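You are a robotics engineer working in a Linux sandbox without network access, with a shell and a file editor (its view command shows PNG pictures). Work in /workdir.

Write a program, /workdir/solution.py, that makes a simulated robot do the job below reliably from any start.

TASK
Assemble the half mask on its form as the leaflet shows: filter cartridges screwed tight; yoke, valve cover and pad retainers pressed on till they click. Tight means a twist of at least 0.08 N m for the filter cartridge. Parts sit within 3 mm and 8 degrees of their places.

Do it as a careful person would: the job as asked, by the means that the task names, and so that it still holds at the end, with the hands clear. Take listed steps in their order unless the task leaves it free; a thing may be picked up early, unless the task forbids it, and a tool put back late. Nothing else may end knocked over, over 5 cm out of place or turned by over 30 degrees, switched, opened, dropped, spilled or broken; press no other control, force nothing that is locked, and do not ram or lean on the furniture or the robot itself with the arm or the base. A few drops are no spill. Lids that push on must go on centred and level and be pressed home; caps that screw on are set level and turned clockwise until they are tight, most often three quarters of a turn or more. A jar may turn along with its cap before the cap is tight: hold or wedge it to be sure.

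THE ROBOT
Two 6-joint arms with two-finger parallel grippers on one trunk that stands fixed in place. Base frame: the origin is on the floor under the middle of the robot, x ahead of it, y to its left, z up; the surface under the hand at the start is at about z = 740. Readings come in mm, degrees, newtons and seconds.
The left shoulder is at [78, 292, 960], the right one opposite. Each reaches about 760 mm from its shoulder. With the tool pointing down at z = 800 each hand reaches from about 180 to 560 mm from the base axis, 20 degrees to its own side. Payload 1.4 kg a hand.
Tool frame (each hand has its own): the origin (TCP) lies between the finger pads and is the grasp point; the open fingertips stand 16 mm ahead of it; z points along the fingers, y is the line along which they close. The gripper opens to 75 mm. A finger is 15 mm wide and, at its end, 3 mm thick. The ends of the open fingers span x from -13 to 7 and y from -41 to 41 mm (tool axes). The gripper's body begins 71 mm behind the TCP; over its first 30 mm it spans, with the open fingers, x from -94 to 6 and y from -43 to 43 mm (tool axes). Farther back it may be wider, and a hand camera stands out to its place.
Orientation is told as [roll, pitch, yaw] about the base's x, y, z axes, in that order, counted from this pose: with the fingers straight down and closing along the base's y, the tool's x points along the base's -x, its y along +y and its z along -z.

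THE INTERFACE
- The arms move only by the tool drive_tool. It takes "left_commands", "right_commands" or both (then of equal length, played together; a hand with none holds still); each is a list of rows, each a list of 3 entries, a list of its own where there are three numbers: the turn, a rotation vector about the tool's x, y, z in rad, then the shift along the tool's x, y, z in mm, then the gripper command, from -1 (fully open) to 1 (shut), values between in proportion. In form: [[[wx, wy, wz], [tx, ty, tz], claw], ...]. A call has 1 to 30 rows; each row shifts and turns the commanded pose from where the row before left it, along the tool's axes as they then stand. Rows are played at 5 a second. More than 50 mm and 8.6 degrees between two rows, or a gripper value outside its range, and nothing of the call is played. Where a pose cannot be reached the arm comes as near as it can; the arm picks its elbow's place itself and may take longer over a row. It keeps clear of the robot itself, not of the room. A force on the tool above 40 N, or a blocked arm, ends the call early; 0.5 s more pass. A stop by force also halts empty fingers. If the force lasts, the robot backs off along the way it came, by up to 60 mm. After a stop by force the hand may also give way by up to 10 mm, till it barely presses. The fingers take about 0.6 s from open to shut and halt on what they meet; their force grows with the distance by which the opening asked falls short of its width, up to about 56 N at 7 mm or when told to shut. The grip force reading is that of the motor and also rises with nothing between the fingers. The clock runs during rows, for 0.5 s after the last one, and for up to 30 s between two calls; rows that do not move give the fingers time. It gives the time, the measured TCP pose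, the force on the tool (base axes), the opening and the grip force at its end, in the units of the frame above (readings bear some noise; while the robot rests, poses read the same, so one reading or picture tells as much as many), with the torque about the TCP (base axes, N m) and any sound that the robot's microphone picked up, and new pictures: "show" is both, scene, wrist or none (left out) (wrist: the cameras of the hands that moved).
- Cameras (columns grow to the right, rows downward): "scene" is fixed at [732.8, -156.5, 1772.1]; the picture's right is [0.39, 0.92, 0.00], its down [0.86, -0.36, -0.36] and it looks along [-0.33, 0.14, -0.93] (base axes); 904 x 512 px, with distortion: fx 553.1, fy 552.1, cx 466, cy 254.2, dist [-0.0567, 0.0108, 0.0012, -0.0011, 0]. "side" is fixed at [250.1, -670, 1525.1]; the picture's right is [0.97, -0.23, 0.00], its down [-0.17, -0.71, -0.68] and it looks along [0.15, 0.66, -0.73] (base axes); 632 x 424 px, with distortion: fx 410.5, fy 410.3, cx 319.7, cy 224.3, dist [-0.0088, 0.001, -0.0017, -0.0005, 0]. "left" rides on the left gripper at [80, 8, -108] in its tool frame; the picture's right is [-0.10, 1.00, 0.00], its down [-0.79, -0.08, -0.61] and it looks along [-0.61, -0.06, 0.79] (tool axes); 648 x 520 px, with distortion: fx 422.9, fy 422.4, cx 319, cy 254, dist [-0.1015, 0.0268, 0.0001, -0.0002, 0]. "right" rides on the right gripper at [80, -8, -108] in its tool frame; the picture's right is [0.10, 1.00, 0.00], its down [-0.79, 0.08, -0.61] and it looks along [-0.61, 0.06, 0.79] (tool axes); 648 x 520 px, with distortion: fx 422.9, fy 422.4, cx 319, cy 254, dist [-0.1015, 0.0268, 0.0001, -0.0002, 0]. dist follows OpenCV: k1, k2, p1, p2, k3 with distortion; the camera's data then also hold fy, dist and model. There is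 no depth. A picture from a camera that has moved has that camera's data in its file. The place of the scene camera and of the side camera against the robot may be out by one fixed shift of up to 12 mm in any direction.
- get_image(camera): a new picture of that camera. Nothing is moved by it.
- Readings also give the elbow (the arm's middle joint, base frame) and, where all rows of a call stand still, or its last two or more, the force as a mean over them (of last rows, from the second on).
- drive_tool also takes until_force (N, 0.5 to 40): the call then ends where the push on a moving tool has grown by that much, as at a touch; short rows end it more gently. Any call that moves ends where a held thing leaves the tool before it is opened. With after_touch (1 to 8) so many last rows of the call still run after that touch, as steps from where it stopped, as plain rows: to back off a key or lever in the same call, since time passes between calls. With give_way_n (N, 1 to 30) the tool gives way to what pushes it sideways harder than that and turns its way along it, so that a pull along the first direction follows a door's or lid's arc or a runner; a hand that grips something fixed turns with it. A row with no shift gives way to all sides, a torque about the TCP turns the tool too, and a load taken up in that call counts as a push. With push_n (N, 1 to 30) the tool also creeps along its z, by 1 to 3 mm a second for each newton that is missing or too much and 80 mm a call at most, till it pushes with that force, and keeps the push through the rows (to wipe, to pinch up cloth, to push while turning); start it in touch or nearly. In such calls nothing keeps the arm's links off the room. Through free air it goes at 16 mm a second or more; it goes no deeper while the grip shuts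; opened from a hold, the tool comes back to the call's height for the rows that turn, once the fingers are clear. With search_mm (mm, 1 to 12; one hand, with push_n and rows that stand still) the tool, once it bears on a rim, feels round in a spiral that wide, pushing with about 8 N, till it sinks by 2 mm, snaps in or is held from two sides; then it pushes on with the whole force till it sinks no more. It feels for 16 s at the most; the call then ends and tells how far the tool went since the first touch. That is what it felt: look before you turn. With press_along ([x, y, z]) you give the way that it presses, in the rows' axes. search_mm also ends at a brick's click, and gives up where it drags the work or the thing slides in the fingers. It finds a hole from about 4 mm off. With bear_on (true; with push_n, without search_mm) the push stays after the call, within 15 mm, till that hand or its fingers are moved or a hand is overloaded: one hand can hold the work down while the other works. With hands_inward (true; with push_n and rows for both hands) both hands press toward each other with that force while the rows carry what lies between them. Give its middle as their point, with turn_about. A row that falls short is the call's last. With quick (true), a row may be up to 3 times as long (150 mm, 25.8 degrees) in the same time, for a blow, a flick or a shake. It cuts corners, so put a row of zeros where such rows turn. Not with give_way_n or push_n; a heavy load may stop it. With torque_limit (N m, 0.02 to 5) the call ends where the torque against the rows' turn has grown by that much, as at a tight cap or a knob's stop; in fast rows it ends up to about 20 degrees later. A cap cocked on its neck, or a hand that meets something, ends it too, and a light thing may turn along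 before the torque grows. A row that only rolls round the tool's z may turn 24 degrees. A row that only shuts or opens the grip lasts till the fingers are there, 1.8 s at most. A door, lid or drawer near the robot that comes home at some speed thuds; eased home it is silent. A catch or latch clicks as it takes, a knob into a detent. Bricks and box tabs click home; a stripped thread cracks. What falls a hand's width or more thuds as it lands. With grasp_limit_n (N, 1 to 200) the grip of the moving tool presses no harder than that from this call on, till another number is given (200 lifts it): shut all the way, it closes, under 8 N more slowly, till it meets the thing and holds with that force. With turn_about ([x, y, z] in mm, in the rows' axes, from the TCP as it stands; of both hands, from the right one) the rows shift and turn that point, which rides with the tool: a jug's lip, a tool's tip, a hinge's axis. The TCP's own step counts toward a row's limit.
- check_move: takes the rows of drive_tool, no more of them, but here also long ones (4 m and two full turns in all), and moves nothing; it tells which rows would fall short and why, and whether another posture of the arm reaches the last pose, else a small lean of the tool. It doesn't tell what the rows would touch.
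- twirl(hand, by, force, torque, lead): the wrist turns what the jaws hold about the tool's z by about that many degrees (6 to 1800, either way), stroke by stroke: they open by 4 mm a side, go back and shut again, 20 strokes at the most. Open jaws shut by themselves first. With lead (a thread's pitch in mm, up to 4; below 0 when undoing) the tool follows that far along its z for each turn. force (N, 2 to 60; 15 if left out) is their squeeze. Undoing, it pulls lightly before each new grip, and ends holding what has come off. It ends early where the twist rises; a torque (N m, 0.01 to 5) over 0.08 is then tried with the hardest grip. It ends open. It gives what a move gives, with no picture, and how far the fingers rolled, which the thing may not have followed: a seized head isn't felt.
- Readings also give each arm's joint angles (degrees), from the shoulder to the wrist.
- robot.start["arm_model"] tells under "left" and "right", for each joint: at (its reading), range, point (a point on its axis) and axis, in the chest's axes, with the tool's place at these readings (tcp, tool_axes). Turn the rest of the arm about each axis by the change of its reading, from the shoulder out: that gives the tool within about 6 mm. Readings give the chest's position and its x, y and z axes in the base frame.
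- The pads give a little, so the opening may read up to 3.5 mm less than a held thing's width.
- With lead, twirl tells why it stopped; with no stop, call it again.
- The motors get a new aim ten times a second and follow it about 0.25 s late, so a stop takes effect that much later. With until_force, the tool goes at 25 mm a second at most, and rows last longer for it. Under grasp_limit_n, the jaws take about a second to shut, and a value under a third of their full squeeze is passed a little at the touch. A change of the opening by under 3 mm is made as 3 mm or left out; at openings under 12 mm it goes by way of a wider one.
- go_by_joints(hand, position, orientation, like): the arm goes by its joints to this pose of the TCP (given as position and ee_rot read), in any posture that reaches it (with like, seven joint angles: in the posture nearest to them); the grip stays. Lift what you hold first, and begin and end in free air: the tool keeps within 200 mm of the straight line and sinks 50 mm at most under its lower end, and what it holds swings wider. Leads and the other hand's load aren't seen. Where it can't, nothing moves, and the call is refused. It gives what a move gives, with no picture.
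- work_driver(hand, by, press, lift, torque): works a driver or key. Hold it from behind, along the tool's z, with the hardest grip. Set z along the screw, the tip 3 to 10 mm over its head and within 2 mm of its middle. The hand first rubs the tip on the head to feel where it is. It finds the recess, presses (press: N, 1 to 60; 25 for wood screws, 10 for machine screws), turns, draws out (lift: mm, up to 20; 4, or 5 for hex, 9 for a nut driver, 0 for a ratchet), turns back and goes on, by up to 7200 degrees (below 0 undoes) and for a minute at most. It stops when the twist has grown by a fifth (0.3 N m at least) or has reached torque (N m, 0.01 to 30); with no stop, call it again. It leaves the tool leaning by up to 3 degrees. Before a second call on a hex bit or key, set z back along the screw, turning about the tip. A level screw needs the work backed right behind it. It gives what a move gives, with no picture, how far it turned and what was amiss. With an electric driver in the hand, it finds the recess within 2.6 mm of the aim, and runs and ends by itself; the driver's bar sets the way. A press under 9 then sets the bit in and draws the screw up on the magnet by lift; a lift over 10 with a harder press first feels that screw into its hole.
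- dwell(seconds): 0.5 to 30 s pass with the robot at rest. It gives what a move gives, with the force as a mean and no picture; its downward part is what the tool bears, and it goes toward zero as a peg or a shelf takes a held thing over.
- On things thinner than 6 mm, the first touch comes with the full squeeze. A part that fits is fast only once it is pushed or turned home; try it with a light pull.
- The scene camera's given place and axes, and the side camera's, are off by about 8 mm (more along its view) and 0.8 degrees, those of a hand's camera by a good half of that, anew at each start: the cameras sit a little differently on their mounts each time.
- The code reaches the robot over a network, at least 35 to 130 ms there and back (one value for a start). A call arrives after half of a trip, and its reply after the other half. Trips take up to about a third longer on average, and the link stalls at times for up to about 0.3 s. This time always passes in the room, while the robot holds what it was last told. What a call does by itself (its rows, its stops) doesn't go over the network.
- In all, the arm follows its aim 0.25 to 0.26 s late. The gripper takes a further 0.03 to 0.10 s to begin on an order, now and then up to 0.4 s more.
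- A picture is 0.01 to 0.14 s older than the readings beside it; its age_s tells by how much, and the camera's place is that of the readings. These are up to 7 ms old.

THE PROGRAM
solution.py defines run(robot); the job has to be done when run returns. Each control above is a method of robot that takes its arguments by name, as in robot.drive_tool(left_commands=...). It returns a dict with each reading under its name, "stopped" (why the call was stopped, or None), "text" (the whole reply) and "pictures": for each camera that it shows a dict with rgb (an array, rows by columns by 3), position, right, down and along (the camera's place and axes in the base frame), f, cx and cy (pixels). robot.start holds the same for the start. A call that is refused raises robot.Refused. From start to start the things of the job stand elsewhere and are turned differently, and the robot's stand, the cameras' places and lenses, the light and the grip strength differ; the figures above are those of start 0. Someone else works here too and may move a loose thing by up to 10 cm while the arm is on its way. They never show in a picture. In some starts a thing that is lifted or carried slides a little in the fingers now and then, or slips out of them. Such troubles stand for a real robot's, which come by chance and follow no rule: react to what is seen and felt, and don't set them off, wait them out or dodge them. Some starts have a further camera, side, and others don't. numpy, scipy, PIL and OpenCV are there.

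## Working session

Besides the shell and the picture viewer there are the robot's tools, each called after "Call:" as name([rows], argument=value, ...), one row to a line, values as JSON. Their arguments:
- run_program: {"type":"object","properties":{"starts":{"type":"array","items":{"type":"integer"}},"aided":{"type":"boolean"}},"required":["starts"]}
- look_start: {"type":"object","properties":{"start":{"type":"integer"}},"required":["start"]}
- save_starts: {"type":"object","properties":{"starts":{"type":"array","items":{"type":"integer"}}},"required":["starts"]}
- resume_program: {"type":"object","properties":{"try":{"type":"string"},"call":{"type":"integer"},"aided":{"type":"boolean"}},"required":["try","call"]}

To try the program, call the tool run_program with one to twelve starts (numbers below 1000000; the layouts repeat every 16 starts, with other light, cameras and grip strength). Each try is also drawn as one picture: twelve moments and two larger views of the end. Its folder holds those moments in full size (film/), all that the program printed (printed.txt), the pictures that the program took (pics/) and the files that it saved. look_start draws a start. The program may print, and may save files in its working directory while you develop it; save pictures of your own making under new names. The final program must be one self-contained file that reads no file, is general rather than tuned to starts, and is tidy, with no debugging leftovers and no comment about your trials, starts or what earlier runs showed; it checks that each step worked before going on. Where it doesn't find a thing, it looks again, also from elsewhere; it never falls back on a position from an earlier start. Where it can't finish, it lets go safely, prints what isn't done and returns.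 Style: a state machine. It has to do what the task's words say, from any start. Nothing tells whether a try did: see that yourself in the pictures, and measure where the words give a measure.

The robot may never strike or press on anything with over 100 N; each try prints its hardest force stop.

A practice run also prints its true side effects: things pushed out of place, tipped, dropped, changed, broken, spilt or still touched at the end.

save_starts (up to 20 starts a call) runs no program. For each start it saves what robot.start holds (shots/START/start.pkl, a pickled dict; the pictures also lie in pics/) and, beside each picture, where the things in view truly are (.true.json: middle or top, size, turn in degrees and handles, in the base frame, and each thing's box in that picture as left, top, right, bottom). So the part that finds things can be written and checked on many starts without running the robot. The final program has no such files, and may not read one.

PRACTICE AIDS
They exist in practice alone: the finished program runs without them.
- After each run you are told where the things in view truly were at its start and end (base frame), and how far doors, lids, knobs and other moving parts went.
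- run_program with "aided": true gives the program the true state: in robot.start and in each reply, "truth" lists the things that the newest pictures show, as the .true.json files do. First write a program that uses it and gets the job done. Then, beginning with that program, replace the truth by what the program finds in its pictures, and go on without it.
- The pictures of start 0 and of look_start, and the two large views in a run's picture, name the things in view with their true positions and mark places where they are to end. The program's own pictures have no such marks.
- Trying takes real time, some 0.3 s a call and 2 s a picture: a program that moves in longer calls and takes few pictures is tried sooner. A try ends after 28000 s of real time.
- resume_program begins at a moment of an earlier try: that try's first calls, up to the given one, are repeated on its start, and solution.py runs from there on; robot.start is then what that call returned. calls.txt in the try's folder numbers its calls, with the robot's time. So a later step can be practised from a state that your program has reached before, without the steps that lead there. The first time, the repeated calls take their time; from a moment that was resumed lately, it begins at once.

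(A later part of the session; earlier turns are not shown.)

```bash
cd /workdir/dev; cat src/s90_job.py
```

```text
# ---------------------------------------------------------------- the job

def leaflet_seats(form):
    """The seats in the leaflet's order."""
    stand = Seat(FORM, None, (0, 0, 0), 0)
    stand.part = form
    mask = Seat(FACEPIECE, stand, (0, 0, PLATE[2]), 16, within=1.2)
    sides = [PORTS["left"], PORTS["right"]]
    cartridges = [Seat(CARTRIDGE, mask, (*port, 57.7), 9, rest=6, within=0.5, screwed=True) for port in sides]
    return [mask,
            Seat(YOKE, mask, (*LUG, 52), 10.1, rest=1.2, yaw=90, within=0.6, span=21, leans=tuple(range(-20, 21, 4))),
            Seat(OUTLET, mask, (*PORTS["chin"], 62.6), 4.1),
            *[Seat(INLET, mask, (*port, 62.6), 4.1) for port in sides],
            Seat(COVER, mask, (*PORTS["chin"], 58.4), 8.3, rest=1.2, span=10),
            *cartridges,
            *[Seat(PAD, cartridge, (0, 0, 32), 4, within=0.8) for cartridge in cartridges],
            *[Seat(RETAINER, cartridge, (0, 0, 31.8), 5, rest=1.2, span=10) for cartridge in cartridges]]


State = enum.Enum("State", ["SURVEY", "CALIBRATE", "CHOOSE", "HUNT", "DRAG", "FETCH", "STAGE", "OFFER", "INSPECT",
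                            "RETAKE", "PRESS", "SCREW", "RECOVER", "FINISH", "END"])


class Job:
    """The state machine. Each state is a method that gives the next state; a Trouble leads to RECOVER."""

    PATIENCE = 10  # troubles at one seat, after which the job is given up

    def __init__(self, robot):
        self.robot, self.mishaps = robot, (Trouble, ValueError, robot.Refused)
        parts = [FACEPIECE, YOKE, OUTLET, INLET, INLET, COVER] + 2 * [CARTRIDGE, PAD, RETAINER]
        self.bench = Bench(robot, [FORM, LEAFLET, *parts])
        self.seats = leaflet_seats(self.bench.all(FORM)[0])
        self.state, self.calibrated, self.hunted, self.shaken = State.SURVEY, False, False, False
        self.arm, self.thing, self.carry, self.clicked = None, None, None, False

    @property
    def seat(self):
        return next((seat for seat in self.seats if not seat.done), None)

    def step(self):
        try:
            self.state = getattr(self, self.state.name.lower())()
        except self.mishaps as trouble:
            print(f"{self.state.name}: {trouble}")
            if self.seat is None or self.seat.troubles >= self.PATIENCE + 3:
                self.state = State.FINISH
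            else:
                self.seat.troubles += 1
                self.state, self.shaken = State.RECOVER, self.shaken or self.state is State.OFFER

    # ---- finding the parts

    def survey(self):
        """After a trouble, a part that does not show plainly is left to the hunt, unless that has just failed."""
        bench, kind = self.bench, self.seat.kind
        if self.calibrated and self.seat.troubles and not self.hunted:
            bench.survey([], wary=kind)
        else:
            bench.survey([kind] if bench.all(FORM, "fixed") else [FORM, kind])
        if not bench.all(FORM, "fixed"):
            raise Trouble("the form is not to be seen")
        self.hunted = False
        return State.CHOOSE if self.calibrated else State.CALIBRATE

    def calibrate(self):
        """Each hand looks at the form from several sides, which tells its camera's place and its joints' offsets."""
        bench, form = self.bench, self.bench.all(FORM)[0]
        for arm in bench.arms.values():
            found = 0
            for turn, distance in ((0, 290), (-35, 270), (35, 250)):
                view = bench.look_at(arm, raised(form.place, 20)[:3, 3], turn, distance)
                found += bool(view and form in bench.see_all(arm, view))
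            if not found:
                raise Trouble("the form is not where it seemed to be")
        self.calibrated = True
        return State.SURVEY

    def choose(self):
        bench, seat = self.bench, self.seat
        if seat is None or seat.troubles >= self.PATIENCE or seat.rounds >= 4 * self.PATIENCE:
            return State.FINISH
        seat.rounds += 1
        if seat.part:
            return State.INSPECT
        plans = [(plan_rescue(bench, thing), thing) for thing in bench.all(seat.kind, "stray")] or self.clearings()
        if not plans and bench.all(seat.kind, "missing") and not self.hunted:
            return State.HUNT
        if not plans and self.shaken:
            self.doubt_unfastened()
            return State.CHOOSE
        plans = plans or [(plan_carry(bench, thing, seat), thing) for thing in bench.all(seat.kind, "loose")]
        if not plans:
            raise Trouble(f"no {seat.kind.name} is to be seen")
        self.carry, self.thing = max(plans, key=lambda plan: plan[0].score)
        if self.carry.score < -90:
            return State.DRAG
        self.arm = bench.use(self.carry.arm)
        return State.FETCH

    def clearings(self):
        """Carries for the parts that stand close behind the form, where the mask would shut them in."""
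        if self.seat.kind is not FACEPIECE or self.seat.troubles > 2:
            return []
        others = [t for t in self.bench.things if t.state == "loose" and t.kind is not FACEPIECE]
        offsets = [(t.place - self.seat.place)[:2, 3] for t in others]
        behind = [thing for thing, (x, y) in zip(others, offsets) if x > 60 and np.hypot(x, y) < 160]
        plans = [(plan_clearing(self.bench, thing), thing) for thing in behind]
        return [(carry, thing) for carry, thing in plans if carry.score > -90]

    def doubt_unfastened(self):
        """After a mishap, the valves and pads that nothing holds down yet are to be inspected again."""
        self.shaken = False
        for seat in self.seats:
            if seat.done and seat.kind.softness:
                seat.done = any(other.done and (other.span or other.screwed) and other.base is seat.base
                                and np.allclose(other.local[:2, 3], seat.local[:2, 3]) for other in self.seats)

    def hunt(self):
        self.seat.troubles += 1
        self.hunted, self.shaken = not self.bench.hunt(self.bench.all(self.seat.kind, "missing")[0]), True
        return State.CHOOSE

    # ---- carrying

    def find_again(self):
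        """See the chosen part from nearby; tells whether it still lies as it was planned for."""
        thing, planned = self.thing, self.thing.place
        if not self.bench.see_anew(self.arm, self.arm.view(), thing):
            self.bench.disbelieve(thing)
            raise Trouble(f"the {thing.kind.name} is not where it was")
        return np.all(np.less(apart(planned, thing.place), 6))

    def drag(self):
        """Draw a part that no grip reaches over the table, with the shut fingertips behind it."""
        bench, thing = self.bench, self.thing
        plan = plan_drag(bench, thing)
        if plan is None:
            bench.disbelieve(thing)
            raise Trouble(f"the {thing.kind.name} seems to be out of reach")
        arm, T, shift = plan
        self.arm, touch = bench.use(arm), inv(thing.place) @ T
        arm.grip(75)
        bench.approach(arm, T, thing.kind.height + 35)
        if not self.find_again():
            return State.CHOOSE
        T = thing.place @ touch
        arm.grip(0, grasp_limit_n=10)
        arm.settle(raised(T, thing.kind.height + 2), TIP, 1.5, 2.5, tries=3)
        for goal, speed in ((T, 3), (moved(T, shift), 5), (moved(T, shift - 8 * unit(shift)), 3)):
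            arm.move(goal, speed, free=False)
        arm.move(raised(arm.seen_tool(), 25), speed=6)
        thing.state = "missing"
        self.seat.troubles += 1
        return State.SURVEY

    def fetch(self):
        bench, arm, thing = self.bench, self.arm, self.thing
        kind, grip, width, stray = thing.kind, self.carry.grip, self.carry.width, thing.state == "stray"
        over, flat = kind.height - kind.level + stray * 0.3 * width, np.clip(140 - lean_of(thing.place @ grip), 0, 18)
        arm.grip(opening(width))
        thing.bad_grips.append(thing.place @ grip)
        bench.approach(arm, thing.place @ grip, over + 45 - flat)
        if not self.find_again():
            thing.bad_grips.pop()
            return State.CHOOSE
        for height in (over + 8, 0, 0, 0, 0):
            if apart(arm.seen_tool(), thing.place @ grip)[0] < 1.5:
                break
            within, level = (2.5, 3.0) if height else (1.0, 1.3)
            arm.settle(raised(thing.place @ grip, height), within=within, level=level, tries=4)
            thing.loosen(0.3)
            if not bench.see(arm, arm.view(), thing) and height:
                raise Trouble(f"the {kind.name} is not where it was")
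        if kind.ledge:
            arm.grip(width + 3)
            arm.move(raised(thing.place @ grip, -kind.ledge), speed=2, free=False)
        arm.take(thing, grip, width)
        thing.bad_grips.clear()
        arm.move(raised(arm.seen_tool(), 25), speed=8)
        bench.see_load(arm, arm.view())
        return State.OFFER if self.carry.spot is None and not stray else State.STAGE

    def stage(self):
        """Set the held part down on the table, to be gripped anew. One that is not upright yet is looked for again."""
        bench, arm, thing = self.bench, self.arm, self.arm.load
        rest = plan_rest(bench, arm, plan_spot(bench, arm) if self.carry.spot is None else self.carry.spot)
        if rest is None:
            raise Trouble(f"the {thing.kind.name} cannot be set down")
        bench.approach(arm, rest @ inv(arm.in_hand), 22)
        bench.see_load(arm, arm.view())
        arm.move(raised(rest, -4) @ inv(arm.in_hand), speed=3, free=False)
        place = arm.seen_tool() @ arm.in_hand
        arm.relax()
        arm.let_go(16)
        thing.stands(upright((*place[:2, 3], bench.room.table), yaw_of(place)), 2.5)
        arm.move(raised(arm.seen_tool(), 28), speed=5)
        if lean_of(place) > 20:
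            thing.state, self.hunted = "missing", False
        else:
            bench.see_anew(arm, arm.view(), thing)
        return State.CHOOSE

    def sight(self, sunk=False):
        """The held part's pose against its seat, both from one picture. A sunk part may be hidden, as may the form."""
        bench, arm, seat = self.bench, self.arm, self.seat
        for _ in range(3):
            view = arm.view()
            base, load = bench.see(arm, view, seat.base.part), bench.see_load(arm, view)
            if (base or seat.base.kind is FORM) and (load or sunk):
                return inv(seat.place) @ arm.seen_tool() @ arm.in_hand
            seat.base.part.loosen(2, 3 if seat.screwed else 0.5)
        raise Trouble(f"the {seat.kind.name} or its seat is not to be seen")

    def align(self, stance, height):
        """Bring the held part to rest right over its seat. A cartridge that its thread has caught stays there."""
        arm, seat = self.arm, self.seat
        for tries in range(9):
            arm.settle(raised(seat.place, height) @ stance @ inv(arm.in_hand), arm.in_hand[:3, 3], seat.within, 2.0)
            miss = self.sight()[:3, 3] - raised(stance, height)[:3, 3]
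            if seat.screwed and miss[2] < seat.mouth - height:
                return arm.move(raised(arm.seen_tool(), -12), speed=3, free=False)
            if np.hypot(*miss[:2]) < seat.within + 0.04 * tries and abs(miss[2]) < 2.8:
                return
        raise Trouble(f"the {seat.kind.name} does not come to rest over its seat")

    def lower(self, stance):
        """Come down on the seat, less far if the part leans; gives None if it went in, else how it lies.
        One that snaps on may feel for its way."""
        arm, seat = self.arm, self.seat
        sunk = min(seat.mouth - 2.0, seat.rest + 4 + 0.25 * lean_of(stance))
        height = seat.rest - 2.5 + 0.018 * lean_of(stance) ** 2
        arm.move(raised(seat.place, height) @ stance @ inv(arm.in_hand), speed=3, free=False)
        lie = self.sight(sunk=True)
        if lie[2, 3] > sunk and seat.span:
            arm.feel_for_seat()
            lie = self.sight(sunk=True)
            if sunk < lie[2, 3] < seat.mouth - 2:
                arm.move(raised(arm.seen_tool(), seat.rest - lie[2, 3]), speed=2, free=False)
                lie = self.sight(sunk=True)
        return None if lie[2, 3] < sunk else lie

    def offer(self):
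        """Put the held part on its seat. A cartridge is let go just over its thread, so that nothing jolts the mask."""
        bench, arm, seat = self.bench, self.arm, self.seat
        stance = plan_stance(bench, arm, seat.place, [seat.base.part], seat.leans)
        if stance is None:
            raise Trouble(f"the {seat.kind.name} lies badly in the hand")
        seat.base.part.loosen(0.5, 0.2)
        bench.approach(arm, seat.place @ stance @ inv(arm.in_hand), seat.mouth + 20)
        if seat.screwed:
            arm.grip(0, grasp_limit_n=10)
        self.sight()
        arm.heard = ""
        for _ in range(6):
            self.align(stance, seat.mouth + (7.5 if seat.screwed else 5))
            stuck = None if seat.screwed else self.lower(stance)
            if stuck is None:
                break
            off_the_rim = np.clip(12 * (stuck[:2, 2] - stance[:2, 2]), -0.7, 0.7)
            stance[:2, 3] = np.clip(stance[:2, 3] + off_the_rim, -1.4, 1.4)
            arm.move(raised(arm.seen_tool(), 12), speed=4)
        else:
            raise Trouble(f"the {seat.kind.name} does not go on")
        for _ in range(3 * (seat.kind is PAD)):
            sunk = seat.mouth + 0.5 - apply(inv(seat.place) @ arm.seen_tool(), TIP)[2]
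            if sunk > 0:
                arm.move(raised(arm.seen_tool(), sunk + 0.6), speed=1.5, free=False)
        seat.part, seat.hold = arm.load, (arm, stance @ inv(arm.in_hand), self.carry.width)
        if not seat.screwed:
            arm.relax()
        arm.let_go(5 if seat.screwed or seat.kind.softness else 11)
        seat.part.stands(raised(seat.place, seat.rest), 1, 2, "fixed")
        if seat.screwed:
            arm.grip(68)
        arm.move(raised(arm.seen_tool(), 25), speed=4)
        self.clicked = "snap" in arm.heard
        return State.INSPECT

    # ---- checking and fastening

    def measure(self, seat, arm, view):
        """A placed part's offset from its seat, both from one picture; None if either does not show."""
        seat.base.part.loosen(0.5, 0.2)
        seat.part.stands(raised(seat.place, seat.rest / 2), 1.5, 1 + seat.rest / 2, "fixed")
        base, part = self.bench.see(arm, view, seat.base.part), self.bench.see(arm, view, seat.part)
        return inv(base.T @ seat.local) @ part.T if base and part else None

    def seated(self, height, aside=2.5):
        """Whether the part is seen at most that far over and beside its seat; in doubt, from elsewhere too."""
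        arm, seat = self.arm, self.seat
        for turn in (None, 0, 35, -35):
            view = arm.view() if turn is None else self.bench.look_at(arm, seat.place[:3, 3], turn, 210)
            lie = view and self.measure(seat, arm, view)
            if lie is not None and np.hypot(*lie[:2, 3]) < aside and lie[2, 3] < height:
                return True
        return False

    def inspect(self):
        seat = self.seat
        self.arm = self.bench.use(seat.hold[0])
        may_lean = seat.kind is YOKE and seat.troubles % 2 == 0
        if not (self.seated(6.5, 3.5) if may_lean else self.seated(seat.rest + 2.2)):
            return State.RETAKE
        if seat.screwed or seat.span:
            return State.SCREW if seat.screwed else State.PRESS
        seat.done = True
        return State.CHOOSE

    def retake(self):
        """Grip a part that lies askew on its seat as it was held before, and lift it off to begin anew."""
        bench, seat = self.bench, self.seat
        (arm, grip, width), part, seat.part = seat.hold, seat.part, None
        print(f"The {seat.kind.name} is not on its seat.")
        seat.troubles += 1
        self.arm, self.shaken, part.state = bench.use(arm), True, "missing"
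        arm.grip(opening(width))
        bench.approach(arm, seat.place @ grip, 45)
        bench.see(arm, arm.view(), seat.base.part)
        part.stands(raised(seat.place, seat.rest + 2.5), 2, 2, "missing")
        arm.settle(part.place @ grip, within=1.2, level=2.0, tries=3)
        arm.take(part, grip, width)
        if seat.screwed:
            arm.move(turned(arm.seen_tool(), Z * 25 * DEG, part.place[:3, 3]), speed=10, free=False)
        arm.move(raised(arm.seen_tool(), 25), speed=4)
        bench.see_load(arm, arm.view())
        return State.RECOVER

    def press(self):
        """Push with the fingertips, ever harder, till the part clicks. A second attempt ends in a short, hard push."""
        bench, seat = self.bench, self.seat
        part, height = seat.part, seat.kind.height + seat.rest
        beneath = [seat.base.part] + [s.part for s in self.seats if s.base is seat.base]
        facing = yaw_of(seat.base.part.place) if seat.kind.period else None
        arm, axes = plan_push(bench, apply(seat.place, Z * height), seat.span, beneath, facing)
        self.arm = bench.use(arm)

        def at(rise):
            return pose(apply(seat.place, Z * (height + rise)) - axes @ TIP, axes)

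        hover = 5 + 1.8 * max(apply(inv(seat.place), part.place[:3, 3])[2] - seat.rest - 0.7, 0)
        arm.grip(seat.span)
        bench.approach(arm, at(0), hover + 11)
        for _ in range(2):
            if not bench.see(arm, arm.view(), seat.base.part):
                raise Trouble(f"the seat of the {seat.kind.name} is not to be seen")
            arm.settle(at(hover), TIP, 1.0, 2.5)
        arm.heard = ""
        arm.move(at(-1), speed=3, free=False)
        T, force, stop = at(-1), 0, None
        slant, aims = (9, (6, 11, 15, 18, 34)) if seat.pressed else (5, (6, 10, 13, 16, 19, 22, 25, 30))
        way, seat.pressed = -Z + np.tan(slant * DEG) * unit((T[:3, 3] - waist(arm.hand)) * (1, 1, 0)), True
        for aim in aims:
            stop, force = arm.work([(T, way * f) for f in np.linspace(force, aim, 4)[1:]], TIP), aim
            if stop or "snap" in arm.heard or self.clicked and force > 12:
                break
        if not stop:
            arm.work([(T, way * f) for f in np.linspace(force, 0, 8)[1:]], TIP)
        arm.move(at(25))
        self.clicked |= "snap" in arm.heard
        if not self.clicked or not self.seated(2.2):
            raise Trouble(f"the {seat.kind.name} did not click home")
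        seat.done = True
        return State.CHOOSE

    def screw(self):
        """Turn a cartridge clockwise, stroke by stroke, till the twist stops the hand twice at the same place."""
        bench, seat = self.bench, self.seat
        part = seat.part
        arm, tilt, first, last = plan_strokes(bench, part)
        self.arm, home = bench.use(arm), part.kind.grip(0, 0, 0, tilt)
        point = apply(inv(home), 28 * Z)

        def at(azimuth):
            return upright(part.place[:3, 3], azimuth) @ home

        def stroke():
            start = yaw_of(arm.seen_tool() @ inv(home))
            arm.grip(0, grasp_limit_n=12)
            if abs(arm.width - part.kind.widths[0] + 1.5) > 5:
                raise Trouble("the fingers did not meet the cartridge")
            azimuths = start + (last - start) * eased(int(abs(last - start) / 3.6) + 1)
            arm.work([(at(start), -Z * force) for force in (2, 4)], point)
            stop = arm.work([(at(azimuth), -4 * Z) for azimuth in azimuths], point, torque_limit=0.25)
            end = yaw_of(arm.seen_tool() @ inv(home))
            if not stop:
                arm.work([(at(end), -Z * force) for force in (2, 0)], point)
            arm.grip(68)
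            back = end + (first - end) * eased(int(abs(first - end) / 6) + 2)
            arm.follow(joints_for(arm.hand, inv(arm.drift) @ np.array([at(azimuth) for azimuth in back])))
            return start - end, stop

        arm.grip(68)
        bench.approach(arm, at(first), 28)
        turned_by, stops = 0.0, 0
        while stops < 2:
            part.loosen(0.5, 1)
            if not bench.see(arm, arm.view(), part) or turned_by > 1300:
                raise Trouble("the cartridge does not draw down its thread")
            arm.settle(at(first), within=1.0, level=2.0, tries=3)
            angle, stop = stroke()
            turned_by, stops = turned_by + angle, (stops + 1 if angle < 25 else 1) if stop else 0
        arm.move(raised(arm.seen_tool(), 28), speed=6)
        if not self.seated(2.0):
            raise Trouble("the cartridge is stuck over its seat")
        seat.done = True
        return State.CHOOSE

    # ---- troubles and the end

    def recover(self):
        """Back off; a part that is still in the hand goes down on the table."""
        bench = self.bench
        for arm in bench.arms.values():
            if arm.load:
                bench.back_off(arm)
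                self.arm, self.carry = arm, Carry()
                return State.STAGE
        if self.arm:
            self.arm.grip(min(75, self.arm.width + 12))
            bench.back_off(self.arm)
        return State.SURVEY

    def finish(self):
        for seat in self.seats:
            if not seat.done:
                print(f"Not done: the {seat.kind.name} is not fitted.")
        for arm in self.bench.arms.values():
            try:
                if arm.load:
                    arm.let_go(12)
                self.bench.back_off(arm)
                self.bench.park(arm)
            except self.mishaps as trouble:
                print(f"The {arm.hand} hand stays where it is: {trouble}")
        return State.END


def run(robot):
    job = Job(robot)
    while job.state is not State.END:
        job.step()
```

```bash
cd /workdir/dev; cat src/s10_math.py src/s20_shape.py src/s25_parts.py
```

```text
"""Assembles the half mask on its form, in the leaflet's order.

The scene camera finds the parts by their colours. Near a part or a seat, edge models are fitted to a hand camera's
picture; these fits steer the hand, and also calibrate the joints, whose readings are a few degrees out.
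`Job` is the state machine; for each seat in turn it goes

    CHOOSE -> FETCH -> OFFER -> INSPECT -> (PRESS | SCREW) -> CHOOSE

by way of STAGE for a better grip, DRAG for a part beyond reach, HUNT for one that is lost, and RETAKE for one
that lies askew. A step that fails leads through RECOVER to a new SURVEY. Lengths are in mm, angles in degrees.
"""

import collections
import enum
import itertools

import cv2
import numpy as np
from scipy import ndimage
from scipy.spatial.transform import Rotation

# ---------------------------------------------------------------- rigid poses (4 x 4, mm)

X, Y, Z = np.eye(3)
DOWN = np.diag([-1.0, 1.0, -1.0])
DEG = np.pi / 180


def unit(v):
    return v / (np.linalg.norm(v, axis=-1, keepdims=True) + 1e-12)


def rot(vector):
    return cv2.Rodrigues(np.array(vector, float))[0]


def rotvec(matrix):
    return Rotation.from_matrix(matrix[:3, :3]).as_rotvec()


def pose(at=(0, 0, 0), turn=np.eye(3)):
    T = np.eye(4)
    T[:3, :3], T[:3, 3] = turn, at
    return T


def upright(at, yaw=0.0):
    return pose(at, rot(Z * yaw * DEG))


def inv(T):
    return pose(-T[:3, :3].T @ T[:3, 3], T[:3, :3].T)


def apply(T, points):
    return np.asarray(points, float) @ T[:3, :3].T + T[:3, 3]


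def moved(T, shift):
    return pose(T[:3, 3] + shift, T[:3, :3])


def turned(T, vector, about):
    R = rot(vector)
    return pose(about + R @ (T[:3, 3] - about), R @ T[:3, :3])


def yaw_of(T):
    return np.arctan2(T[1, 0] - T[0, 1], T[0, 0] + T[1, 1]) / DEG


def bearing_of(v):
    return np.arctan2(v[1], v[0]) / DEG


def lean_of(T):
    return np.arccos(np.clip(T[2, 2], -1, 1)) / DEG


def wrap(angle, period=360.0):
    return (angle + period / 2) % period - period / 2


def skew(v):
    return np.array([[0, -v[2], v[1]], [v[2], 0, -v[0]], [-v[1], v[0], 0]])


def better(*options):
    """Of tuples that begin with a score, the one that scores highest."""
    return max(options, key=lambda option: option[0])


def nearest_rotation(matrix):
    u, _, vt = np.linalg.svd(matrix)
    return u @ vt


# ---------------------------------------------------------------- edge models

# How the colour changes on leaving a material across its outline (weights on R, G, B).
HUES = {
    "any": (0, 0, 0),
    "dark": (0.33, 0.33, 0.33),
    "light": (-0.33, -0.33, -0.33),
    "yellow": (-0.4, -0.3, 0.9),
    "orange": (-0.9, 0.3, 0.5),
    "blue": (1.1, 0.0, -0.9),
    "teal": (1.3, -0.3, -0.9),
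    "magenta": (-0.5, 1.1, -0.3),
    "wood": (-0.9, 0.1, 0.7),
    "grey": (-1.0, 2.0, -1.0),
}
HUE_NAMES = list(HUES)
HUE_WEIGHTS = np.array(list(HUES.values()), np.float32)


class Shape:
    """A rigid body as sharp edges, curved surfaces (for outlines) and solids (for hiding)."""

    def __init__(self):
        self.edges, self.surfaces, self.solids = [], [], []

    def edge(self, points, tangents, face_a, face_b, hue, out=None, weight=1.0):
        """An edge between two faces; with `out` its hue holds even where both faces show."""
        painted = out is not None
        columns = [points, tangents, face_a, face_b, out if painted else np.add(face_a, face_b)]
        columns = [np.broadcast_to(np.asarray(c, float), np.shape(points)) for c in columns]
        self.edges.append((np.stack(columns, 1), HUE_NAMES.index(hue), painted, weight))

    def ring(self, radius, z, face_a, face_b, hue, at=(0, 0), out=None, weight=1.0):
        """A level circle; its faces and `out` are given as (radial, upward) directions."""
        angle = np.linspace(0, 2 * np.pi, max(12, int(radius * 3.2)), endpoint=False)
        radial = np.c_[np.cos(angle), np.sin(angle), 0 * angle]
        a, b, out = [d and unit(radial * d[0] + Z * d[1]) for d in (face_a, face_b, out)]
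        self.edge(radial * radius + (*at, z), np.cross(Z, radial), a, b, hue, out, weight)

    def line(self, start, end, face_a, face_b, hue, out=None, weight=1.0, step=1.8):
        start, end = np.array(start, float), np.array(end, float)
        n = max(2, int(np.linalg.norm(end - start) / step))
        points = start + (end - start) * (np.arange(n)[:, None] + 0.75) / (n + 0.5)
        self.edge(points, unit(end - start), face_a, face_b, hue, out, weight)

    def surface(self, grid, hue, weight=1.0):
        """A smooth surface as closed rings, from the bottom up, each anticlockwise."""
        around = np.roll(grid, -1, 1) - np.roll(grid, 1, 1)
        normals = unit(np.cross(around, np.gradient(grid, axis=0)))
        self.surfaces.append((grid, normals, HUE_NAMES.index(hue), weight))

    def wall(self, radius, z0, z1, hue, at=(0, 0), weight=1.0):
        angle = np.linspace(0, 2 * np.pi, 72, endpoint=False)
        heights = np.linspace(z0 + 0.6, z1 - 0.6, max(2, int((z1 - z0) / 1.6)))
        x, y = at[0] + radius * np.cos(angle), at[1] + radius * np.sin(angle)
        self.surface(np.array([np.c_[x, y, 0 * x + z] for z in heights]), hue, weight)

    def tube(self, outer, z0, z1, at=(0, 0), inner=0.0):
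        def inside(p):
            r, z = np.hypot(p[..., 0] - at[0], p[..., 1] - at[1]), p[..., 2]
            return (r < outer - 0.25) & (r >= inner + 0.25 * (inner > 0)) & (z > z0 + 0.25) & (z < z1 - 0.25)
        self.solids.append(inside)

    def block(self, low, high):
        low, high = np.add(low, 0.25), np.add(high, -0.25)
        self.solids.append(lambda p: ((p > low) & (p < high)).all(-1))

    def box(self, low, high, hue, weight=1.0, step=1.8, solid=True):
        ends = np.array([low, high], float)
        for k in range(3):
            i, j = (k + 1) % 3, (k + 2) % 3
            for a, b in itertools.product((0, 1), repeat=2):
                line = ends.copy()
                line[:, i], line[:, j] = ends[a, i], ends[b, j]
                faces = np.eye(3)[i] * (2 * a - 1), np.eye(3)[j] * (2 * b - 1)
                self.line(*line, *faces, hue, weight=weight, step=step)
        if solid:
            self.block(low, high)

    def squashed(self, along, share):
        """This shape, shrunk to `share` of its size along a direction."""
        shape, M = Shape(), np.eye(3) + (share - 1) * np.outer(along, along)
        back = np.linalg.inv(M)
        shape.solids = [lambda p, inside=inside: inside(p @ back) for inside in self.solids]
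        shape.edges = [(np.concatenate([data[:, :1] @ M, unit(data[:, 1:2] @ M), unit(data[:, 2:] @ back)], 1), *rest)
                       for data, *rest in self.edges]
        shape.surfaces = [(grid @ M, unit(normals @ back), *rest) for grid, normals, *rest in self.surfaces]
        return shape

    def hides(self, points, eye, reach=np.geomspace(0.7, 130, 44)):
        """Which of the points this shape hides from the eye (with a negative reach: lies behind)."""
        samples = points[:, None] + unit(eye - points)[:, None] * reach[:, None]
        hidden = np.zeros(len(points), bool)
        for inside in self.solids:
            hidden[~hidden] = inside(samples[~hidden]).any(1)
        return hidden

    def seen_from(self, eye):
        """Visible edge points: places, outward normals across the view, hues and weights."""
        found = []
        for data, hue, painted, weight in self.edges:
            point, tangent, face_a, face_b, out = data.transpose(1, 0, 2)
            view = unit(eye - point)
            a, b = (face_a * view).sum(1), (face_b * view).sum(1)
            normal = np.cross(tangent, view)
            keep = (np.maximum(a, b) > 0.03) & (np.linalg.norm(normal, axis=1) > 0.15)
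            normal = unit(normal) * np.sign((normal * out).sum(1))[:, None]
            outline = painted | (np.minimum(a, b) < 0)
            weights = weight * np.where(outline, 1.0, (0.25 if hue else 0.5) * (np.minimum(a, b) > 0.15))
            if hue and not painted:
                backed = outline & self.hides(point + 0.7 * normal, eye, -np.geomspace(1.5, 90, 24))
                outline, weights = outline & ~backed, np.where(backed, 0.3, 1.0) * weights
            keep &= weights > 0
            found.append((point[keep], normal[keep], (hue * outline)[keep], weights[keep]))
        for grid, normals, hue, weight in self.surfaces:
            facing = (normals * (eye - grid)).sum(-1)
            for axis in (0, 1):
                after = np.roll(facing, -1, axis)
                crossing = facing * after < 0
                if axis == 0:
                    crossing[-1] = False
                share = (facing[crossing] / (facing - after)[crossing])[:, None]
                point, normal = [v[crossing] * (1 - share) + np.roll(v, -1, axis)[crossing] * share
                                 for v in (grid, normals)]
                n = len(point)
                found.append((point, unit(normal), np.full(n, hue), np.full(n, weight)))
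        columns = [np.concatenate(c) for c in zip(*found)]
        shown = ~self.hides(columns[0], eye)
        return [c[shown] for c in columns]



# ---------------------------------------------------------------- the parts (origin under the middle, mm)

PORTS = {"left": (2.0, 40.0), "right": (2.0, -40.0), "chin": (-40.0, 0.0)}
LUG = (41.0, 0.0)
PLATE = np.array([95.0, 85.0, 10.0])
UPSLOPE = np.array([0.485, 0.0, 0.875])


def egg(length, width):
    t = np.linspace(0, 2 * np.pi, 96, endpoint=False)
    return np.c_[length * np.cos(t), width * np.sin(t) * (1 - 0.258 * np.cos(t))]


def loft(shape, base, scales, heights):
    """Adds a solid whose sections are scaled copies of `base`, and gives its rings."""
    angles, radii = np.arctan2(base[:, 1], base[:, 0]), np.hypot(*base.T)

    def inside(p):
        limit = np.interp(np.arctan2(p[..., 1], p[..., 0]), angles, radii, period=2 * np.pi)
        scale = np.interp(p[..., 2] + 0.5, heights, scales, left=0, right=0)
        return np.hypot(p[..., 0], p[..., 1]) < limit * scale - 0.6

    shape.solids.append(inside)
    return np.array([np.c_[base * k, np.full(len(base), z)] for k, z in zip(scales, heights)])


def dome(shape, base, foot, height, squareness):
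    t = np.linspace(0, 1.45, 16)
    return loft(shape, base, np.cos(t) ** squareness[0], foot + height * np.sin(t) ** squareness[1])


def seam(shape, ring, hue, out):
    tangents = unit(np.roll(ring, -1, 0) - np.roll(ring, 1, 0))
    face = unit(np.cross(tangents, Z) + 0.12 * Z)
    shape.edge(ring, tangents, face, face, hue, out)


def facepiece_shape():
    shape, base, u = Shape(), egg(67.2, 57.16), np.linspace(0, 1, 14)
    skirt = loft(shape, base, 1 - 0.112 * u + 0.11 * u * (1 - u), 40.7 * u)
    shape.surface(skirt[1:], "teal")
    seam(shape, skirt[-1], "teal", Z)
    shape.surface(dome(shape, 0.888 * base, 40.7, 14.45, (0.3, 1.15)), "any", weight=0.4)
    for at in PORTS.values():
        shape.tube(19, 30, 58.4, at)
        shape.tube(15, 40, 62.6, at)
        shape.tube(15, 40, 66.4, at, inner=11.2)
        shape.ring(9.48, 62.6, (0, 1), (0, 1), "dark", at, out=(1, 0))
        shape.ring(11.2, 66.63, (0, 1), (-1, 0), "dark", at, out=(1, 0))
        shape.ring(15, 66.4, (0, 1), (1, 0), "any", at)
        shape.ring(18.97, 58.4, (0, 1), (1, 0), "any", at)
        shape.wall(15.03, 62, 66, "any", at)
        shape.wall(19, 46, 58.4, "any", at)
        for (along, across), end, side in itertools.product(((X, Y), (Y, X)), (-1, 1), (-1, 1)):
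            middle = np.array([*at, 62.64]) + across * side * 1.24
            shape.line(middle + along * end * 2.3, middle + along * end * 9, Z, Z, "dark", out=-across * side)
    shape.box((LUG[0] - 3.26, -7.73, 45), (LUG[0] + 3.26, 7.73, 62.1), "any", weight=1.5)
    return shape


def form_shape():
    shape = Shape()
    shape.box((-94.8, -85, 0.6), (94.8, 85, PLATE[2]), "dark", step=2.5)
    rings = dome(shape, egg(61.8, 51.4) + (0.6, 0), PLATE[2], 35.5, (0.39, 0.73))
    shape.surface(rings, "wood")
    seam(shape, rings[0], "wood", -Z)
    return shape


def leaflet_shape():
    """A card that leans back from its lower edge."""
    shape, face = Shape(), np.cross(UPSLOPE, Y)
    shape.line(-210 * Y, 210 * Y, face, face, "grey", out=-UPSLOPE, step=6)
    for side in (-Y, Y):
        shape.line(210 * side, 210 * side + 200 * UPSLOPE, face, face, "any", out=side, step=6)
    return shape


def valve_shape(hue):
    shape = Shape()
    shape.tube(10.4, 0, 0.9)
    shape.tube(4.35, 0, 15.05)
    shape.ring(10.4, 0, (1, 0), (0, -1), hue)
    shape.ring(10.4, 0.9, (1, 0), (0, 1), hue)
    shape.wall(4.45, 3, 14.5, "any")
    shape.ring(4.16, 15.05, (1, 0), (0, 1), "any")
    return shape


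def can_shape(radius, height, bevel, hue, rings=()):
    shape = Shape()
    shape.tube(radius, 0, height - bevel)
    shape.wall(radius, 0, height - 2 * bevel, hue)
    shape.ring(radius, 0, (1, 0), (0, -1), hue)
    shape.ring(radius - bevel, height - bevel, (1, 0), (0, 1), hue)
    for inner in rings:
        shape.ring(inner, height, (0, 1), (0, 1), "any", out=(1, 0), weight=0.5)
    return shape


def cartridge_shape():
    shape = Shape()
    shape.tube(18, 0, 11)
    shape.tube(26, 10.2, 31.7)
    shape.tube(28.3, 25, 30)
    shape.tube(26, 10.2, 35.6, inner=22.7)
    shape.ring(20.88, 31.65, (0, 1), (0, 1), "dark", out=(1, 0))
    shape.ring(22.64, 35.8, (0, 1), (-1, 0), "dark", out=(1, 0))
    shape.ring(25.98, 35.8, (0, 1), (1, 0), "any")
    shape.ring(28.7, 30.6, (0, 1), (1, 0), "grey", weight=0.4)
    shape.ring(26, 12.45, (1, 0), (1, 0), "magenta", out=(0, -1))
    shape.ring(26, 23.35, (1, 0), (1, 0), "magenta", out=(0, 1))
    shape.wall(26.1, 12.45, 23.35, "magenta")
    shape.ring(26.1, 10.2, (1, 0), (0, -1), "any", weight=0.5)
    shape.ring(17.95, 0, (1, 0), (0, -1), "any", weight=0.4)
    return shape


def yoke_shape():
    shape = Shape()
    socket, eyelet = ((12.1, 7.33), (8.4, 3.76), 0), ((5, 9.92), (1.94, 6.95), 2.3)
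    for middle, (half, hole, foot) in ((0, socket), (-41, eyelet), (41, eyelet)):
        low, high = (middle - half[0], -half[1], foot), (middle + half[0], half[1], 12.05)
        shape.box(low, high, "dark")
        corners = [np.array([middle + i * hole[0], j * hole[1], 12.05])
                   for i, j in ((-1, -1), (1, -1), (1, 1), (-1, 1))]
        for a, b in zip(corners, corners[1:] + corners[:1]):
            inward = np.cross(Z, unit(b - a))
            shape.line(a, b, Z, inward, "light", out=inward, weight=0.7)
    for end, side, (z, face) in itertools.product((-1, 1), (-1, 1), ((2.7, -Z), (12.0, Z))):
        shape.line((12.1 * end, 5.74 * side, z), (36 * end, 5.74 * side, z), side * Y, face, "dark")
    shape.block((-37, -5.74, 2.7), (37, 5.74, 12))
    return shape


# ---------------------------------------------------------------- the hand (tool frame, mm)

SIDE = {"left": 1.0, "right": -1.0}
TIP = np.array([7.0, 0.0, 16.0])


def finger_corners(width, side):
    """A finger's corners: outer edge from the base to the tip, then the pad's far edge back to the base."""
    corners = np.array([[7, 24.1, -60], [7.08, 24.08, -51], [7, 7.39, -10.66], [7, 2.69, 16],
                        [7, -0.2, 16], [-6.4, -0.14, 16], [-62.15, 2.26, -50], [-70, 3, -60], [7, 2.7, -60]])
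    corners[:, 1] = side * (width / 2 + corners[:, 1])
    return corners


def fingers_shape(hand, width):
    """The outline of the open fingers, by which a hand's camera finds its own place."""
    shape = Shape()
    for side in (-1, 1):
        c = finger_corners(width, side)
        for a, b, share, out in ((2, 1, 0.8, Y), (3, 2, 1, Y), (4, 5, 1, -Y), (5, 6, 0.6, -Y)):
            shape.line(c[a], c[a] + share * (c[b] - c[a]), X, X, "dark", out=out * side, step=1.2)
        shape.line(c[3], c[4], X, X, "dark", out=Z)
    carrier = [(6.5, SIDE[hand] * (width / 2 - inward), -62.08) for inward in (33, 20)]
    shape.line(*carrier, X, X, "dark", out=Z, step=1.2)
    return shape
```

```bash
cd /workdir/dev; cat src/s30_fit.py src/s40_kinematics.py src/s50_map.py
```

```text
# ---------------------------------------------------------------- pictures and model fitting

class Picture:
    """One picture with its camera; `pose` is the camera's given place in the base frame."""

    def __init__(self, data):
        self.rgb = cv2.GaussianBlur(data["rgb"].astype(np.float32), (0, 0), 0.6)
        self.focal = np.array([data["f"], data.get("fy", data["f"])], float)
        self.centre = np.array([data["cx"], data["cy"]], float)
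        self.dist = np.array(data.get("dist", np.zeros(5)), float)
        axes = np.array([data["right"], data["down"], data["along"]], float).T
        self.pose = pose(data["position"], nearest_rotation(axes))
        self.size = np.array(self.rgb.shape[1::-1])
        self.blocked = np.zeros(self.rgb.shape[:2], np.uint8)
        self.tool = None

    def project(self, points):
        """Pixels of points in the camera's frame."""
        k1, k2, p1, p2, k3 = self.dist
        x, y = (np.clip(points[..., i] / np.maximum(points[..., 2], 1.0), -3, 3) for i in (0, 1))
        r2 = x * x + y * y
        bend = np.minimum(r2, 1.5)
        radial = 1 + bend * (k1 + bend * (k2 + bend * k3))
        u = x * radial + 2 * p1 * x * y + p2 * (r2 + 2 * x * x)
        v = y * radial + 2 * p2 * x * y + p1 * (r2 + 2 * y * y)
        return np.stack([u, v], -1) * self.focal + self.centre

    def sample(self, pixels, image=None):
        pixels = pixels.astype(np.float32)
        return cv2.remap(self.rgb if image is None else image, pixels[..., 0], pixels[..., 1],
                         cv2.INTER_LINEAR, borderMode=cv2.BORDER_REPLICATE)

    def mask_hand(self, eye, width):
        """Mark what the hand covers; `eye` is the camera's pose in the tool frame."""
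        self.tool, patches = eye, [[(6.5, y, z) for y, z in ((-75, -62), (75, -62), (75, -105), (-75, -105))]]
        for side in (-1, 1):
            corners = finger_corners(width, side)
            patches += [corners[[0, 1, 2, 3, 4, 8]], corners[4:], corners[:8]]
        for corners in patches:
            border = np.concatenate([np.linspace(a, b, 8) for a, b in zip(corners, np.roll(corners, -1, 0))])
            cv2.fillPoly(self.blocked, [np.rint(self.project(apply(inv(eye), border))).astype(np.int32)], 1)
        self.blocked = cv2.dilate(self.blocked, np.ones((7, 7), np.uint8))

    def mask_balls(self, balls):
        """Mark what spheres (x, y, z, radius; base frame) cover."""
        seen = apply(inv(self.pose), balls[:, :3])
        for (u, v), (x, y, z), radius in zip(self.project(seen), seen, balls[:, 3]):
            if z > radius:
                stretch = np.sqrt(np.linalg.norm((x, y, z)) / z)
                cv2.circle(self.blocked, (int(u), int(v)), int(radius * self.focal[0] / z * stretch), 1, -1)

    def shows(self, points):
        """Which points (camera frame) lie in the picture and are not behind the hand."""
        pixels = self.project(points)
        inside = ((pixels > 3) & (pixels < self.size - 4)).all(-1) & (points[..., 2] > 20)
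        u, v = np.moveaxis(np.clip(pixels, 0, self.size - 1).astype(int), -1, 0)
        in_front = self.tool is not None and apply(self.tool, points)[..., 0] > TIP[0] + 3
        return inside & ((self.blocked[v, u] == 0) | in_front)


class Outline:
    """The edge points of a shape at pose T (camera frame) that a picture should show."""

    def __init__(self, picture, shape, T, hiders=(), most=900):
        points, normals, hues, weights = shape.seen_from(inv(T)[:3, 3])
        seen = apply(T, points)
        pixels = picture.project(seen)
        keep = picture.shows(seen)
        for other, place in hiders:
            back = inv(place)
            keep[keep] = ~other.hides(apply(back, seen[keep]), back[:3, 3], np.arange(1.0, 150, 2.0))
        keep = np.flatnonzero(keep)
        keep = keep[np.linspace(0, len(keep) - 1, min(most, len(keep))).astype(int)]
        self.points, self.pixels, self.hues, self.weights = (v[keep] for v in (points, pixels, hues, weights))
        seen, normals = seen[keep], normals[keep] @ T[:3, :3].T
        along = unit(picture.project(seen + 0.1 * unit(np.cross(normals, seen))) - self.pixels)
        across = along[:, ::-1] * (1, -1)
        self.across = across * np.sign((across * (picture.project(seen + 0.1 * normals) - self.pixels)).sum(1))[:, None]
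        self.along = along


def contrast(slope, level, hues):
    """Edge strength (about 0 to 1) from colour slopes across an edge and the local brightness."""
    weights = HUE_WEIGHTS[hues].reshape((len(hues),) + (1,) * (slope.ndim - 2) + (3,))
    plain = 0.5 * np.sqrt((slope ** 2).mean(-1))
    strength = np.where(weights.any(-1), (slope * weights).sum(-1), plain)
    return strength, np.clip(np.tanh(strength / (0.06 * (level + 25))), 0, 1)


def edge_candidates(picture, outline, reach, count=4):
    """For each outline point the best few edges across it: offsets (px) and strengths."""
    steps = np.arange(-reach - 1, reach + 1.01, 0.5)
    line = outline.pixels[:, None] + outline.across[:, None] * steps[:, None]
    colour = sum(picture.sample(line + outline.along[:, None] * t) for t in (-1.3, 0, 1.3)) / 3
    level = ndimage.uniform_filter1d(colour.mean(-1), 9, axis=1)[:, 1:-1]
    raw, strength = contrast(colour[:, 2:] - colour[:, :-2], level, outline.hues)
    before, here, after = raw[:, :-2], raw[:, 1:-1], raw[:, 2:]
    strength = strength[:, 1:-1] * ((here > before) & (here >= after))
    offsets = steps[2:-2] + 0.25 * (after - before) / np.maximum(2 * here - before - after, 1e-3) * (strength > 0)
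    best = np.argsort(-strength * np.exp(-0.5 * (offsets / reach) ** 2), axis=1)[:, :count]
    return np.take_along_axis(offsets, best, 1), np.take_along_axis(strength, best, 1)


def best_shift(picture, outline, reach):
    """The picture shift (px) that lays an outline best on the edges."""
    stride = 2 if reach > 12 else 1
    smooth = cv2.GaussianBlur(picture.rgb, (0, 0), 0.6 * stride)
    slopes = np.dstack([cv2.Sobel(smooth, cv2.CV_32F, *d, scale=1 / 8) for d in ((1, 0), (0, 1))] + [smooth.mean(-1)])
    slopes[picture.blocked > 0, :6] = 0
    grid = np.arange(-reach, reach + 1, stride)
    shifts = np.stack(np.meshgrid(grid, grid), -1).reshape(-1, 2)
    pick = np.linspace(0, len(outline.pixels) - 1, min(260, len(outline.pixels))).astype(int)
    u, v = np.moveaxis(np.clip(np.rint(outline.pixels[pick, None]).astype(int) + shifts, 0, picture.size - 1), -1, 0)
    local, across = slopes[v, u], outline.across[pick, None, :].astype(np.float32)
    slope = local[..., :3] * across[..., :1] + local[..., 3:6] * across[..., 1:]
    sideways = np.abs(local[..., :3] * across[..., 1:] - local[..., 3:6] * across[..., :1]).mean(-1)
    straight = 1 / (1 + (2 * sideways / (np.abs(slope).mean(-1) + 0.5)) ** 2)
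    weights = outline.weights[pick] * np.where(outline.hues[pick] > 0, 1.0, 0.5)
    scores = weights @ (contrast(slope, local[..., 6], outline.hues[pick])[1] * straight) / weights.sum()
    scores *= 1 - 0.1 * (shifts ** 2).sum(1) / reach ** 2
    return shifts[scores.argmax()]


def spread(T, shift=(0, 0, 0), turn=(0, 0, 0), camera_shift=0.0, camera_turn=0.0):
    """Covariance of a pose T (camera frame): its own play (mm, degrees, own axes) and the camera's."""
    own = np.kron(np.eye(2), T[:3, :3]) * np.r_[np.multiply(turn, np.ones(3)) * DEG, np.multiply(shift, np.ones(3))]
    camera = np.block([[np.eye(3) * camera_turn * DEG, np.zeros((3, 3))],
                       [-skew(T[:3, 3]) * camera_turn * DEG, np.eye(3) * camera_shift]])
    return own @ own.T + camera @ camera.T + np.diag([1e-8] * 3 + [1e-4] * 3)


def difference(T, T0):
    return np.r_[rotvec(T[:3, :3] @ T0[:3, :3].T), T[:3, 3] - T0[:3, 3]]


def stepped(T, step):
    return pose(T[:3, 3] + step[3:], rot(step[:3]) @ T[:3, :3])


def pixel_jacobian(picture, T, points):
    seen = apply(T, points)
    flat = np.stack([picture.project(seen + 0.05 * e) - picture.project(seen - 0.05 * e) for e in np.eye(3)], -1) * 10
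    return np.concatenate([np.cross((seen - T[:3, 3])[:, None], flat), flat], -1)


class Fit:
    """A shape laid on a picture: pose T in the camera's frame, its covariance, and how well it fits."""

    def __init__(self, picture, shape, guess, covariance, search=0, hiders=(), start=None, reaches=(7, 4, 3)):
        self.T, self.covariance, self.score, self.count = guess if start is None else start, covariance, 0.0, 0
        prior = np.linalg.inv(covariance)
        if search:
            outline = Outline(picture, shape, self.T, hiders)
            if len(outline.points) < 12:
                return
            shift = best_shift(picture, outline, search)
            J = pixel_jacobian(picture, self.T, outline.points).reshape(-1, 6)
            weight = 2.0 / len(outline.points)
            pull = weight * J.T @ np.tile(shift, len(J) // 2)
            self.T = stepped(self.T, np.linalg.solve(weight * J.T @ J + prior, pull))
        for reach in reaches:
            outline = Outline(picture, shape, self.T, hiders)
            if len(outline.points) < 12:
                self.score = 0.0
                return
            offsets, strengths = edge_candidates(picture, outline, reach)
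            J = (pixel_jacobian(picture, self.T, outline.points) * outline.across[..., None]).sum(1)
            error, step = difference(self.T, guess), np.zeros(6)
            for width in np.geomspace(reach * 0.45, max(0.6, reach * 0.2), 7):
                miss = offsets - (J @ step)[:, None]
                belief = strengths ** 2 * np.exp(-0.5 * (miss / width) ** 2)
                belief /= belief.sum(1, keepdims=True) + 0.06
                weight = outline.weights * belief.sum(1) / (6 * width ** 2)
                pull = outline.weights * (belief * miss).sum(1) / (6 * width ** 2)
                information = (J.T * weight) @ J + prior
                step += np.linalg.solve(information, J.T @ pull - prior @ (error + step))
            self.T = stepped(self.T, step)
        miss = offsets - (J @ step)[:, None]
        self.hits = (np.minimum(strengths * 2.5, 1) * np.exp(-0.5 * (miss / 0.9) ** 2)).max(1)
        self.outline, self.count = outline, len(self.hits)
        self.score = float(np.average(self.hits, weights=outline.weights))
        self.covariance = np.linalg.inv(information)
        self.surprise = float(np.sqrt((error + step) @ prior @ (error + step)))



# ---------------------------------------------------------------- arm geometry

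LIMITS = np.array([[-148, 173], [-88, 118], [31, 175], [-88, 88], [2, 178], [-118, 118]], float)
STIFFNESS = np.array([80.0, 80, 80, 10, 10, 10])  # N m / rad
UPPER_ARM, FOREARM, ELBOW_OFFSET, WRIST, HAND, TCP_OFFSET = 264.0, 245.0, 60.0, 73.9, 166.4, 44.0


def waist(hand):
    return np.array([60.0, 300.0 * SIDE[hand], 960.0])


def chain(hand, q):
    """Tool pose at joint angles q (degrees), with each joint's axis and a point on it."""
    s, (a, b, c, d, e, f) = SIDE[hand], np.multiply(q, DEG)
    out, normal = np.array([np.cos(a), -s * np.sin(a), 0]), np.array([s * np.sin(a), np.cos(a), 0])

    def link(angle):
        return out * np.sin(angle) + Z * np.cos(angle)

    shoulder = waist(hand) + 20 * out
    elbow = shoulder + UPPER_ARM * link(b)
    wrist = elbow + FOREARM * link(b + c) + ELBOW_OFFSET * link(b + c - np.pi / 2)
    ahead, back = link(b + c + d), link(b + c + d + np.pi / 2)
    palm = wrist + WRIST * ahead
    z = ahead * np.sin(e) - s * normal * np.cos(e)
    x = back * np.cos(f) - s * np.cross(z, back) * np.sin(f)
    T = pose(palm + HAND * z + TCP_OFFSET * x, np.c_[x, np.cross(z, x), z])
    axes = np.array([-s * Z, normal, normal, normal, -s * back, -s * z])
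    return T, axes, np.array([waist(hand), shoulder, elbow, wrist, palm, palm])


def joints_for(hand, T):
    """Joint angles for tool poses (any leading shape); NaN where the arm is too short."""
    s, x, z = SIDE[hand], T[..., :3, 0], T[..., :3, 2]
    palm = T[..., :3, 3] - TCP_OFFSET * x - HAND * z - waist(hand)
    bearing = np.arctan2(palm[..., 1], palm[..., 0])
    out = np.stack([np.cos(bearing), np.sin(bearing), 0 * bearing], -1)
    tilt = np.arctan2((z * out).sum(-1), -z[..., 2])
    sideways = np.arcsin(np.clip(z[..., 1] * out[..., 0] - z[..., 0] * out[..., 1], -1, 1))
    r, h = np.hypot(palm[..., 0], palm[..., 1]) - WRIST * np.sin(tilt) - 20, palm[..., 2] + WRIST * np.cos(tilt)
    lower = np.hypot(FOREARM, ELBOW_OFFSET)
    cosine = (r * r + h * h - UPPER_ARM ** 2 - lower ** 2) / (2 * UPPER_ARM * lower)
    bend = np.where(cosine < 1, np.arccos(np.clip(cosine, -1, 1)), np.nan)
    shoulder = np.arctan2(r, h) - np.arctan2(lower * np.sin(bend), UPPER_ARM + lower * np.cos(bend))
    elbow = bend + np.arctan2(ELBOW_OFFSET, FOREARM)
    back = -out * np.cos(tilt)[..., None] - Z * np.sin(tilt)[..., None]
    roll = np.arctan2((np.cross(back, x) * z).sum(-1), (back * x).sum(-1))
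    wrist = np.pi - tilt - shoulder - elbow
    return np.stack([-s * bearing, shoulder, elbow, wrist, np.pi / 2 + s * sideways, -s * roll], -1) / DEG


def slack(q):
    """Degrees to the nearest joint limit; negative where a pose is out of reach.
    The elbow's count less, as a straight arm is unsteady."""
    return np.nan_to_num(np.minimum(q - LIMITS[:, 0], LIMITS[:, 1] - q) * (1, 1, 0.65, 1, 1, 1), nan=-99).min(-1)


# ---------------------------------------------------------------- what is known about the room and the arms

class Map:
    """A Kalman filter over the joints' offsets, the table's height, the scene camera's error and the things' places."""

    OFFSETS = {"left": slice(0, 6), "right": slice(6, 12)}
    SCENE = slice(13, 19)
    SAG = np.array([0, 0.12, 0.04, 1.0, 0.8, 0]) / 100
    PLAY = np.array([0.2, 0.14, 0.14, 0.2, 0.2, 0.25])

    def __init__(self):
        self.state = np.r_[np.tile([0, -1.0, 0, -0.2, 0, 0], 2), 740.0, np.zeros(6)]
        self.cover = np.diag(np.r_[np.tile([1.0, 1.2, 1.3, 1.8, 1.6, 2.2], 2), 2.5, np.repeat((0.7 * DEG, 9), 3)] ** 2)
        self.vantages = {}

    @property
    def table(self):
        return self.state[12]

    def joint_error(self, hand, q):
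        """True minus read joint angles: fixed offsets, and the sag under the hand's weight."""
        T, axes, points = chain(hand, q)
        levers = (axes * np.cross(apply(T, (-35, 0, -120)) - points, -Z)).sum(1)
        return self.state[self.OFFSETS[hand]] + self.SAG * levers

    def add(self):
        """Room for one more thing: x, y, height over the table, yaw."""
        self.state, self.cover = np.pad(self.state, (0, 4)), np.pad(self.cover, (0, 4))
        return slice(len(self.state) - 4, len(self.state))

    def put(self, slot, T, doubt):
        self.state[slot] = (*T[:2, 3], T[2, 3] - self.table, yaw_of(T))
        self.cover[slot], self.cover[:, slot] = 0, 0
        self.cover[slot, slot] = np.diag(np.square(doubt))

    def tie_to_scene(self, slot, camera):
        """A place read from the scene camera's picture shares that camera's error."""
        ray = self.place(slot)[:3, 3] - camera[:3, 3]
        slopes = np.eye(len(self.state))
        slopes[slot, self.SCENE][:2] = (np.eye(3) - np.outer(ray, Z) / ray[2])[:2] @ np.c_[-skew(ray), np.eye(3)]
        self.cover = slopes @ self.cover @ slopes.T

    def loosen(self, slot, doubt):
        self.cover[slot, slot] += np.diag(np.square(doubt))

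    def place(self, slot):
        x, y, lift, yaw = self.state[slot]
        return upright((x, y, self.table + lift), yaw)

    def camera(self, view):
        """Where a hand's camera truly was for a picture."""
        return chain(view.hand, view.q + self.joint_error(view.hand, view.q))[0] @ view.tool

    def predict(self, view, slot):
        """A thing's pose in a hand camera's frame, its covariance, and its slopes against the state."""
        tool, axes, points = chain(view.hand, view.q + self.joint_error(view.hand, view.q))
        back, place = inv(tool @ view.tool), self.place(slot)
        R, T = back[:3, :3], back @ place
        H = np.zeros((6, len(self.state)))
        joints = -DEG * np.vstack([R @ axes.T, R @ np.cross(axes, place[:3, 3] - points).T])
        H[:, self.OFFSETS[view.hand]] = joints
        H[3:, 12] = R @ Z
        H[:, slot] = np.block([[np.zeros((3, 3)), DEG * R[:, 2:]], [R, np.zeros((3, 1))]])
        noise = (joints * self.PLAY) @ (joints * self.PLAY).T + spread(T, 0.3, (0.2, 0.2, 0.1), 0.5, 0.15)
        return T, H @ self.cover @ H.T + noise, H

    def learn(self, view, slot, fit):
        """Take in a fit, unless it is one more of a well known thing from the same place."""
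        same_vantage = np.linalg.norm(view.pose[:3, 3] - self.vantages.get(slot.start, 0)) < 30
        if same_vantage and self.cover[slot, slot][0, 0] < 4:
            return
        self.vantages[slot.start] = view.pose[:3, 3]
        T, S, H = self.predict(view, slot)
        gain = self.cover @ H.T @ np.linalg.inv(S)
        self.state += gain @ difference(fit.T, T)
        self.cover -= gain @ (S - fit.covariance) @ gain.T
```

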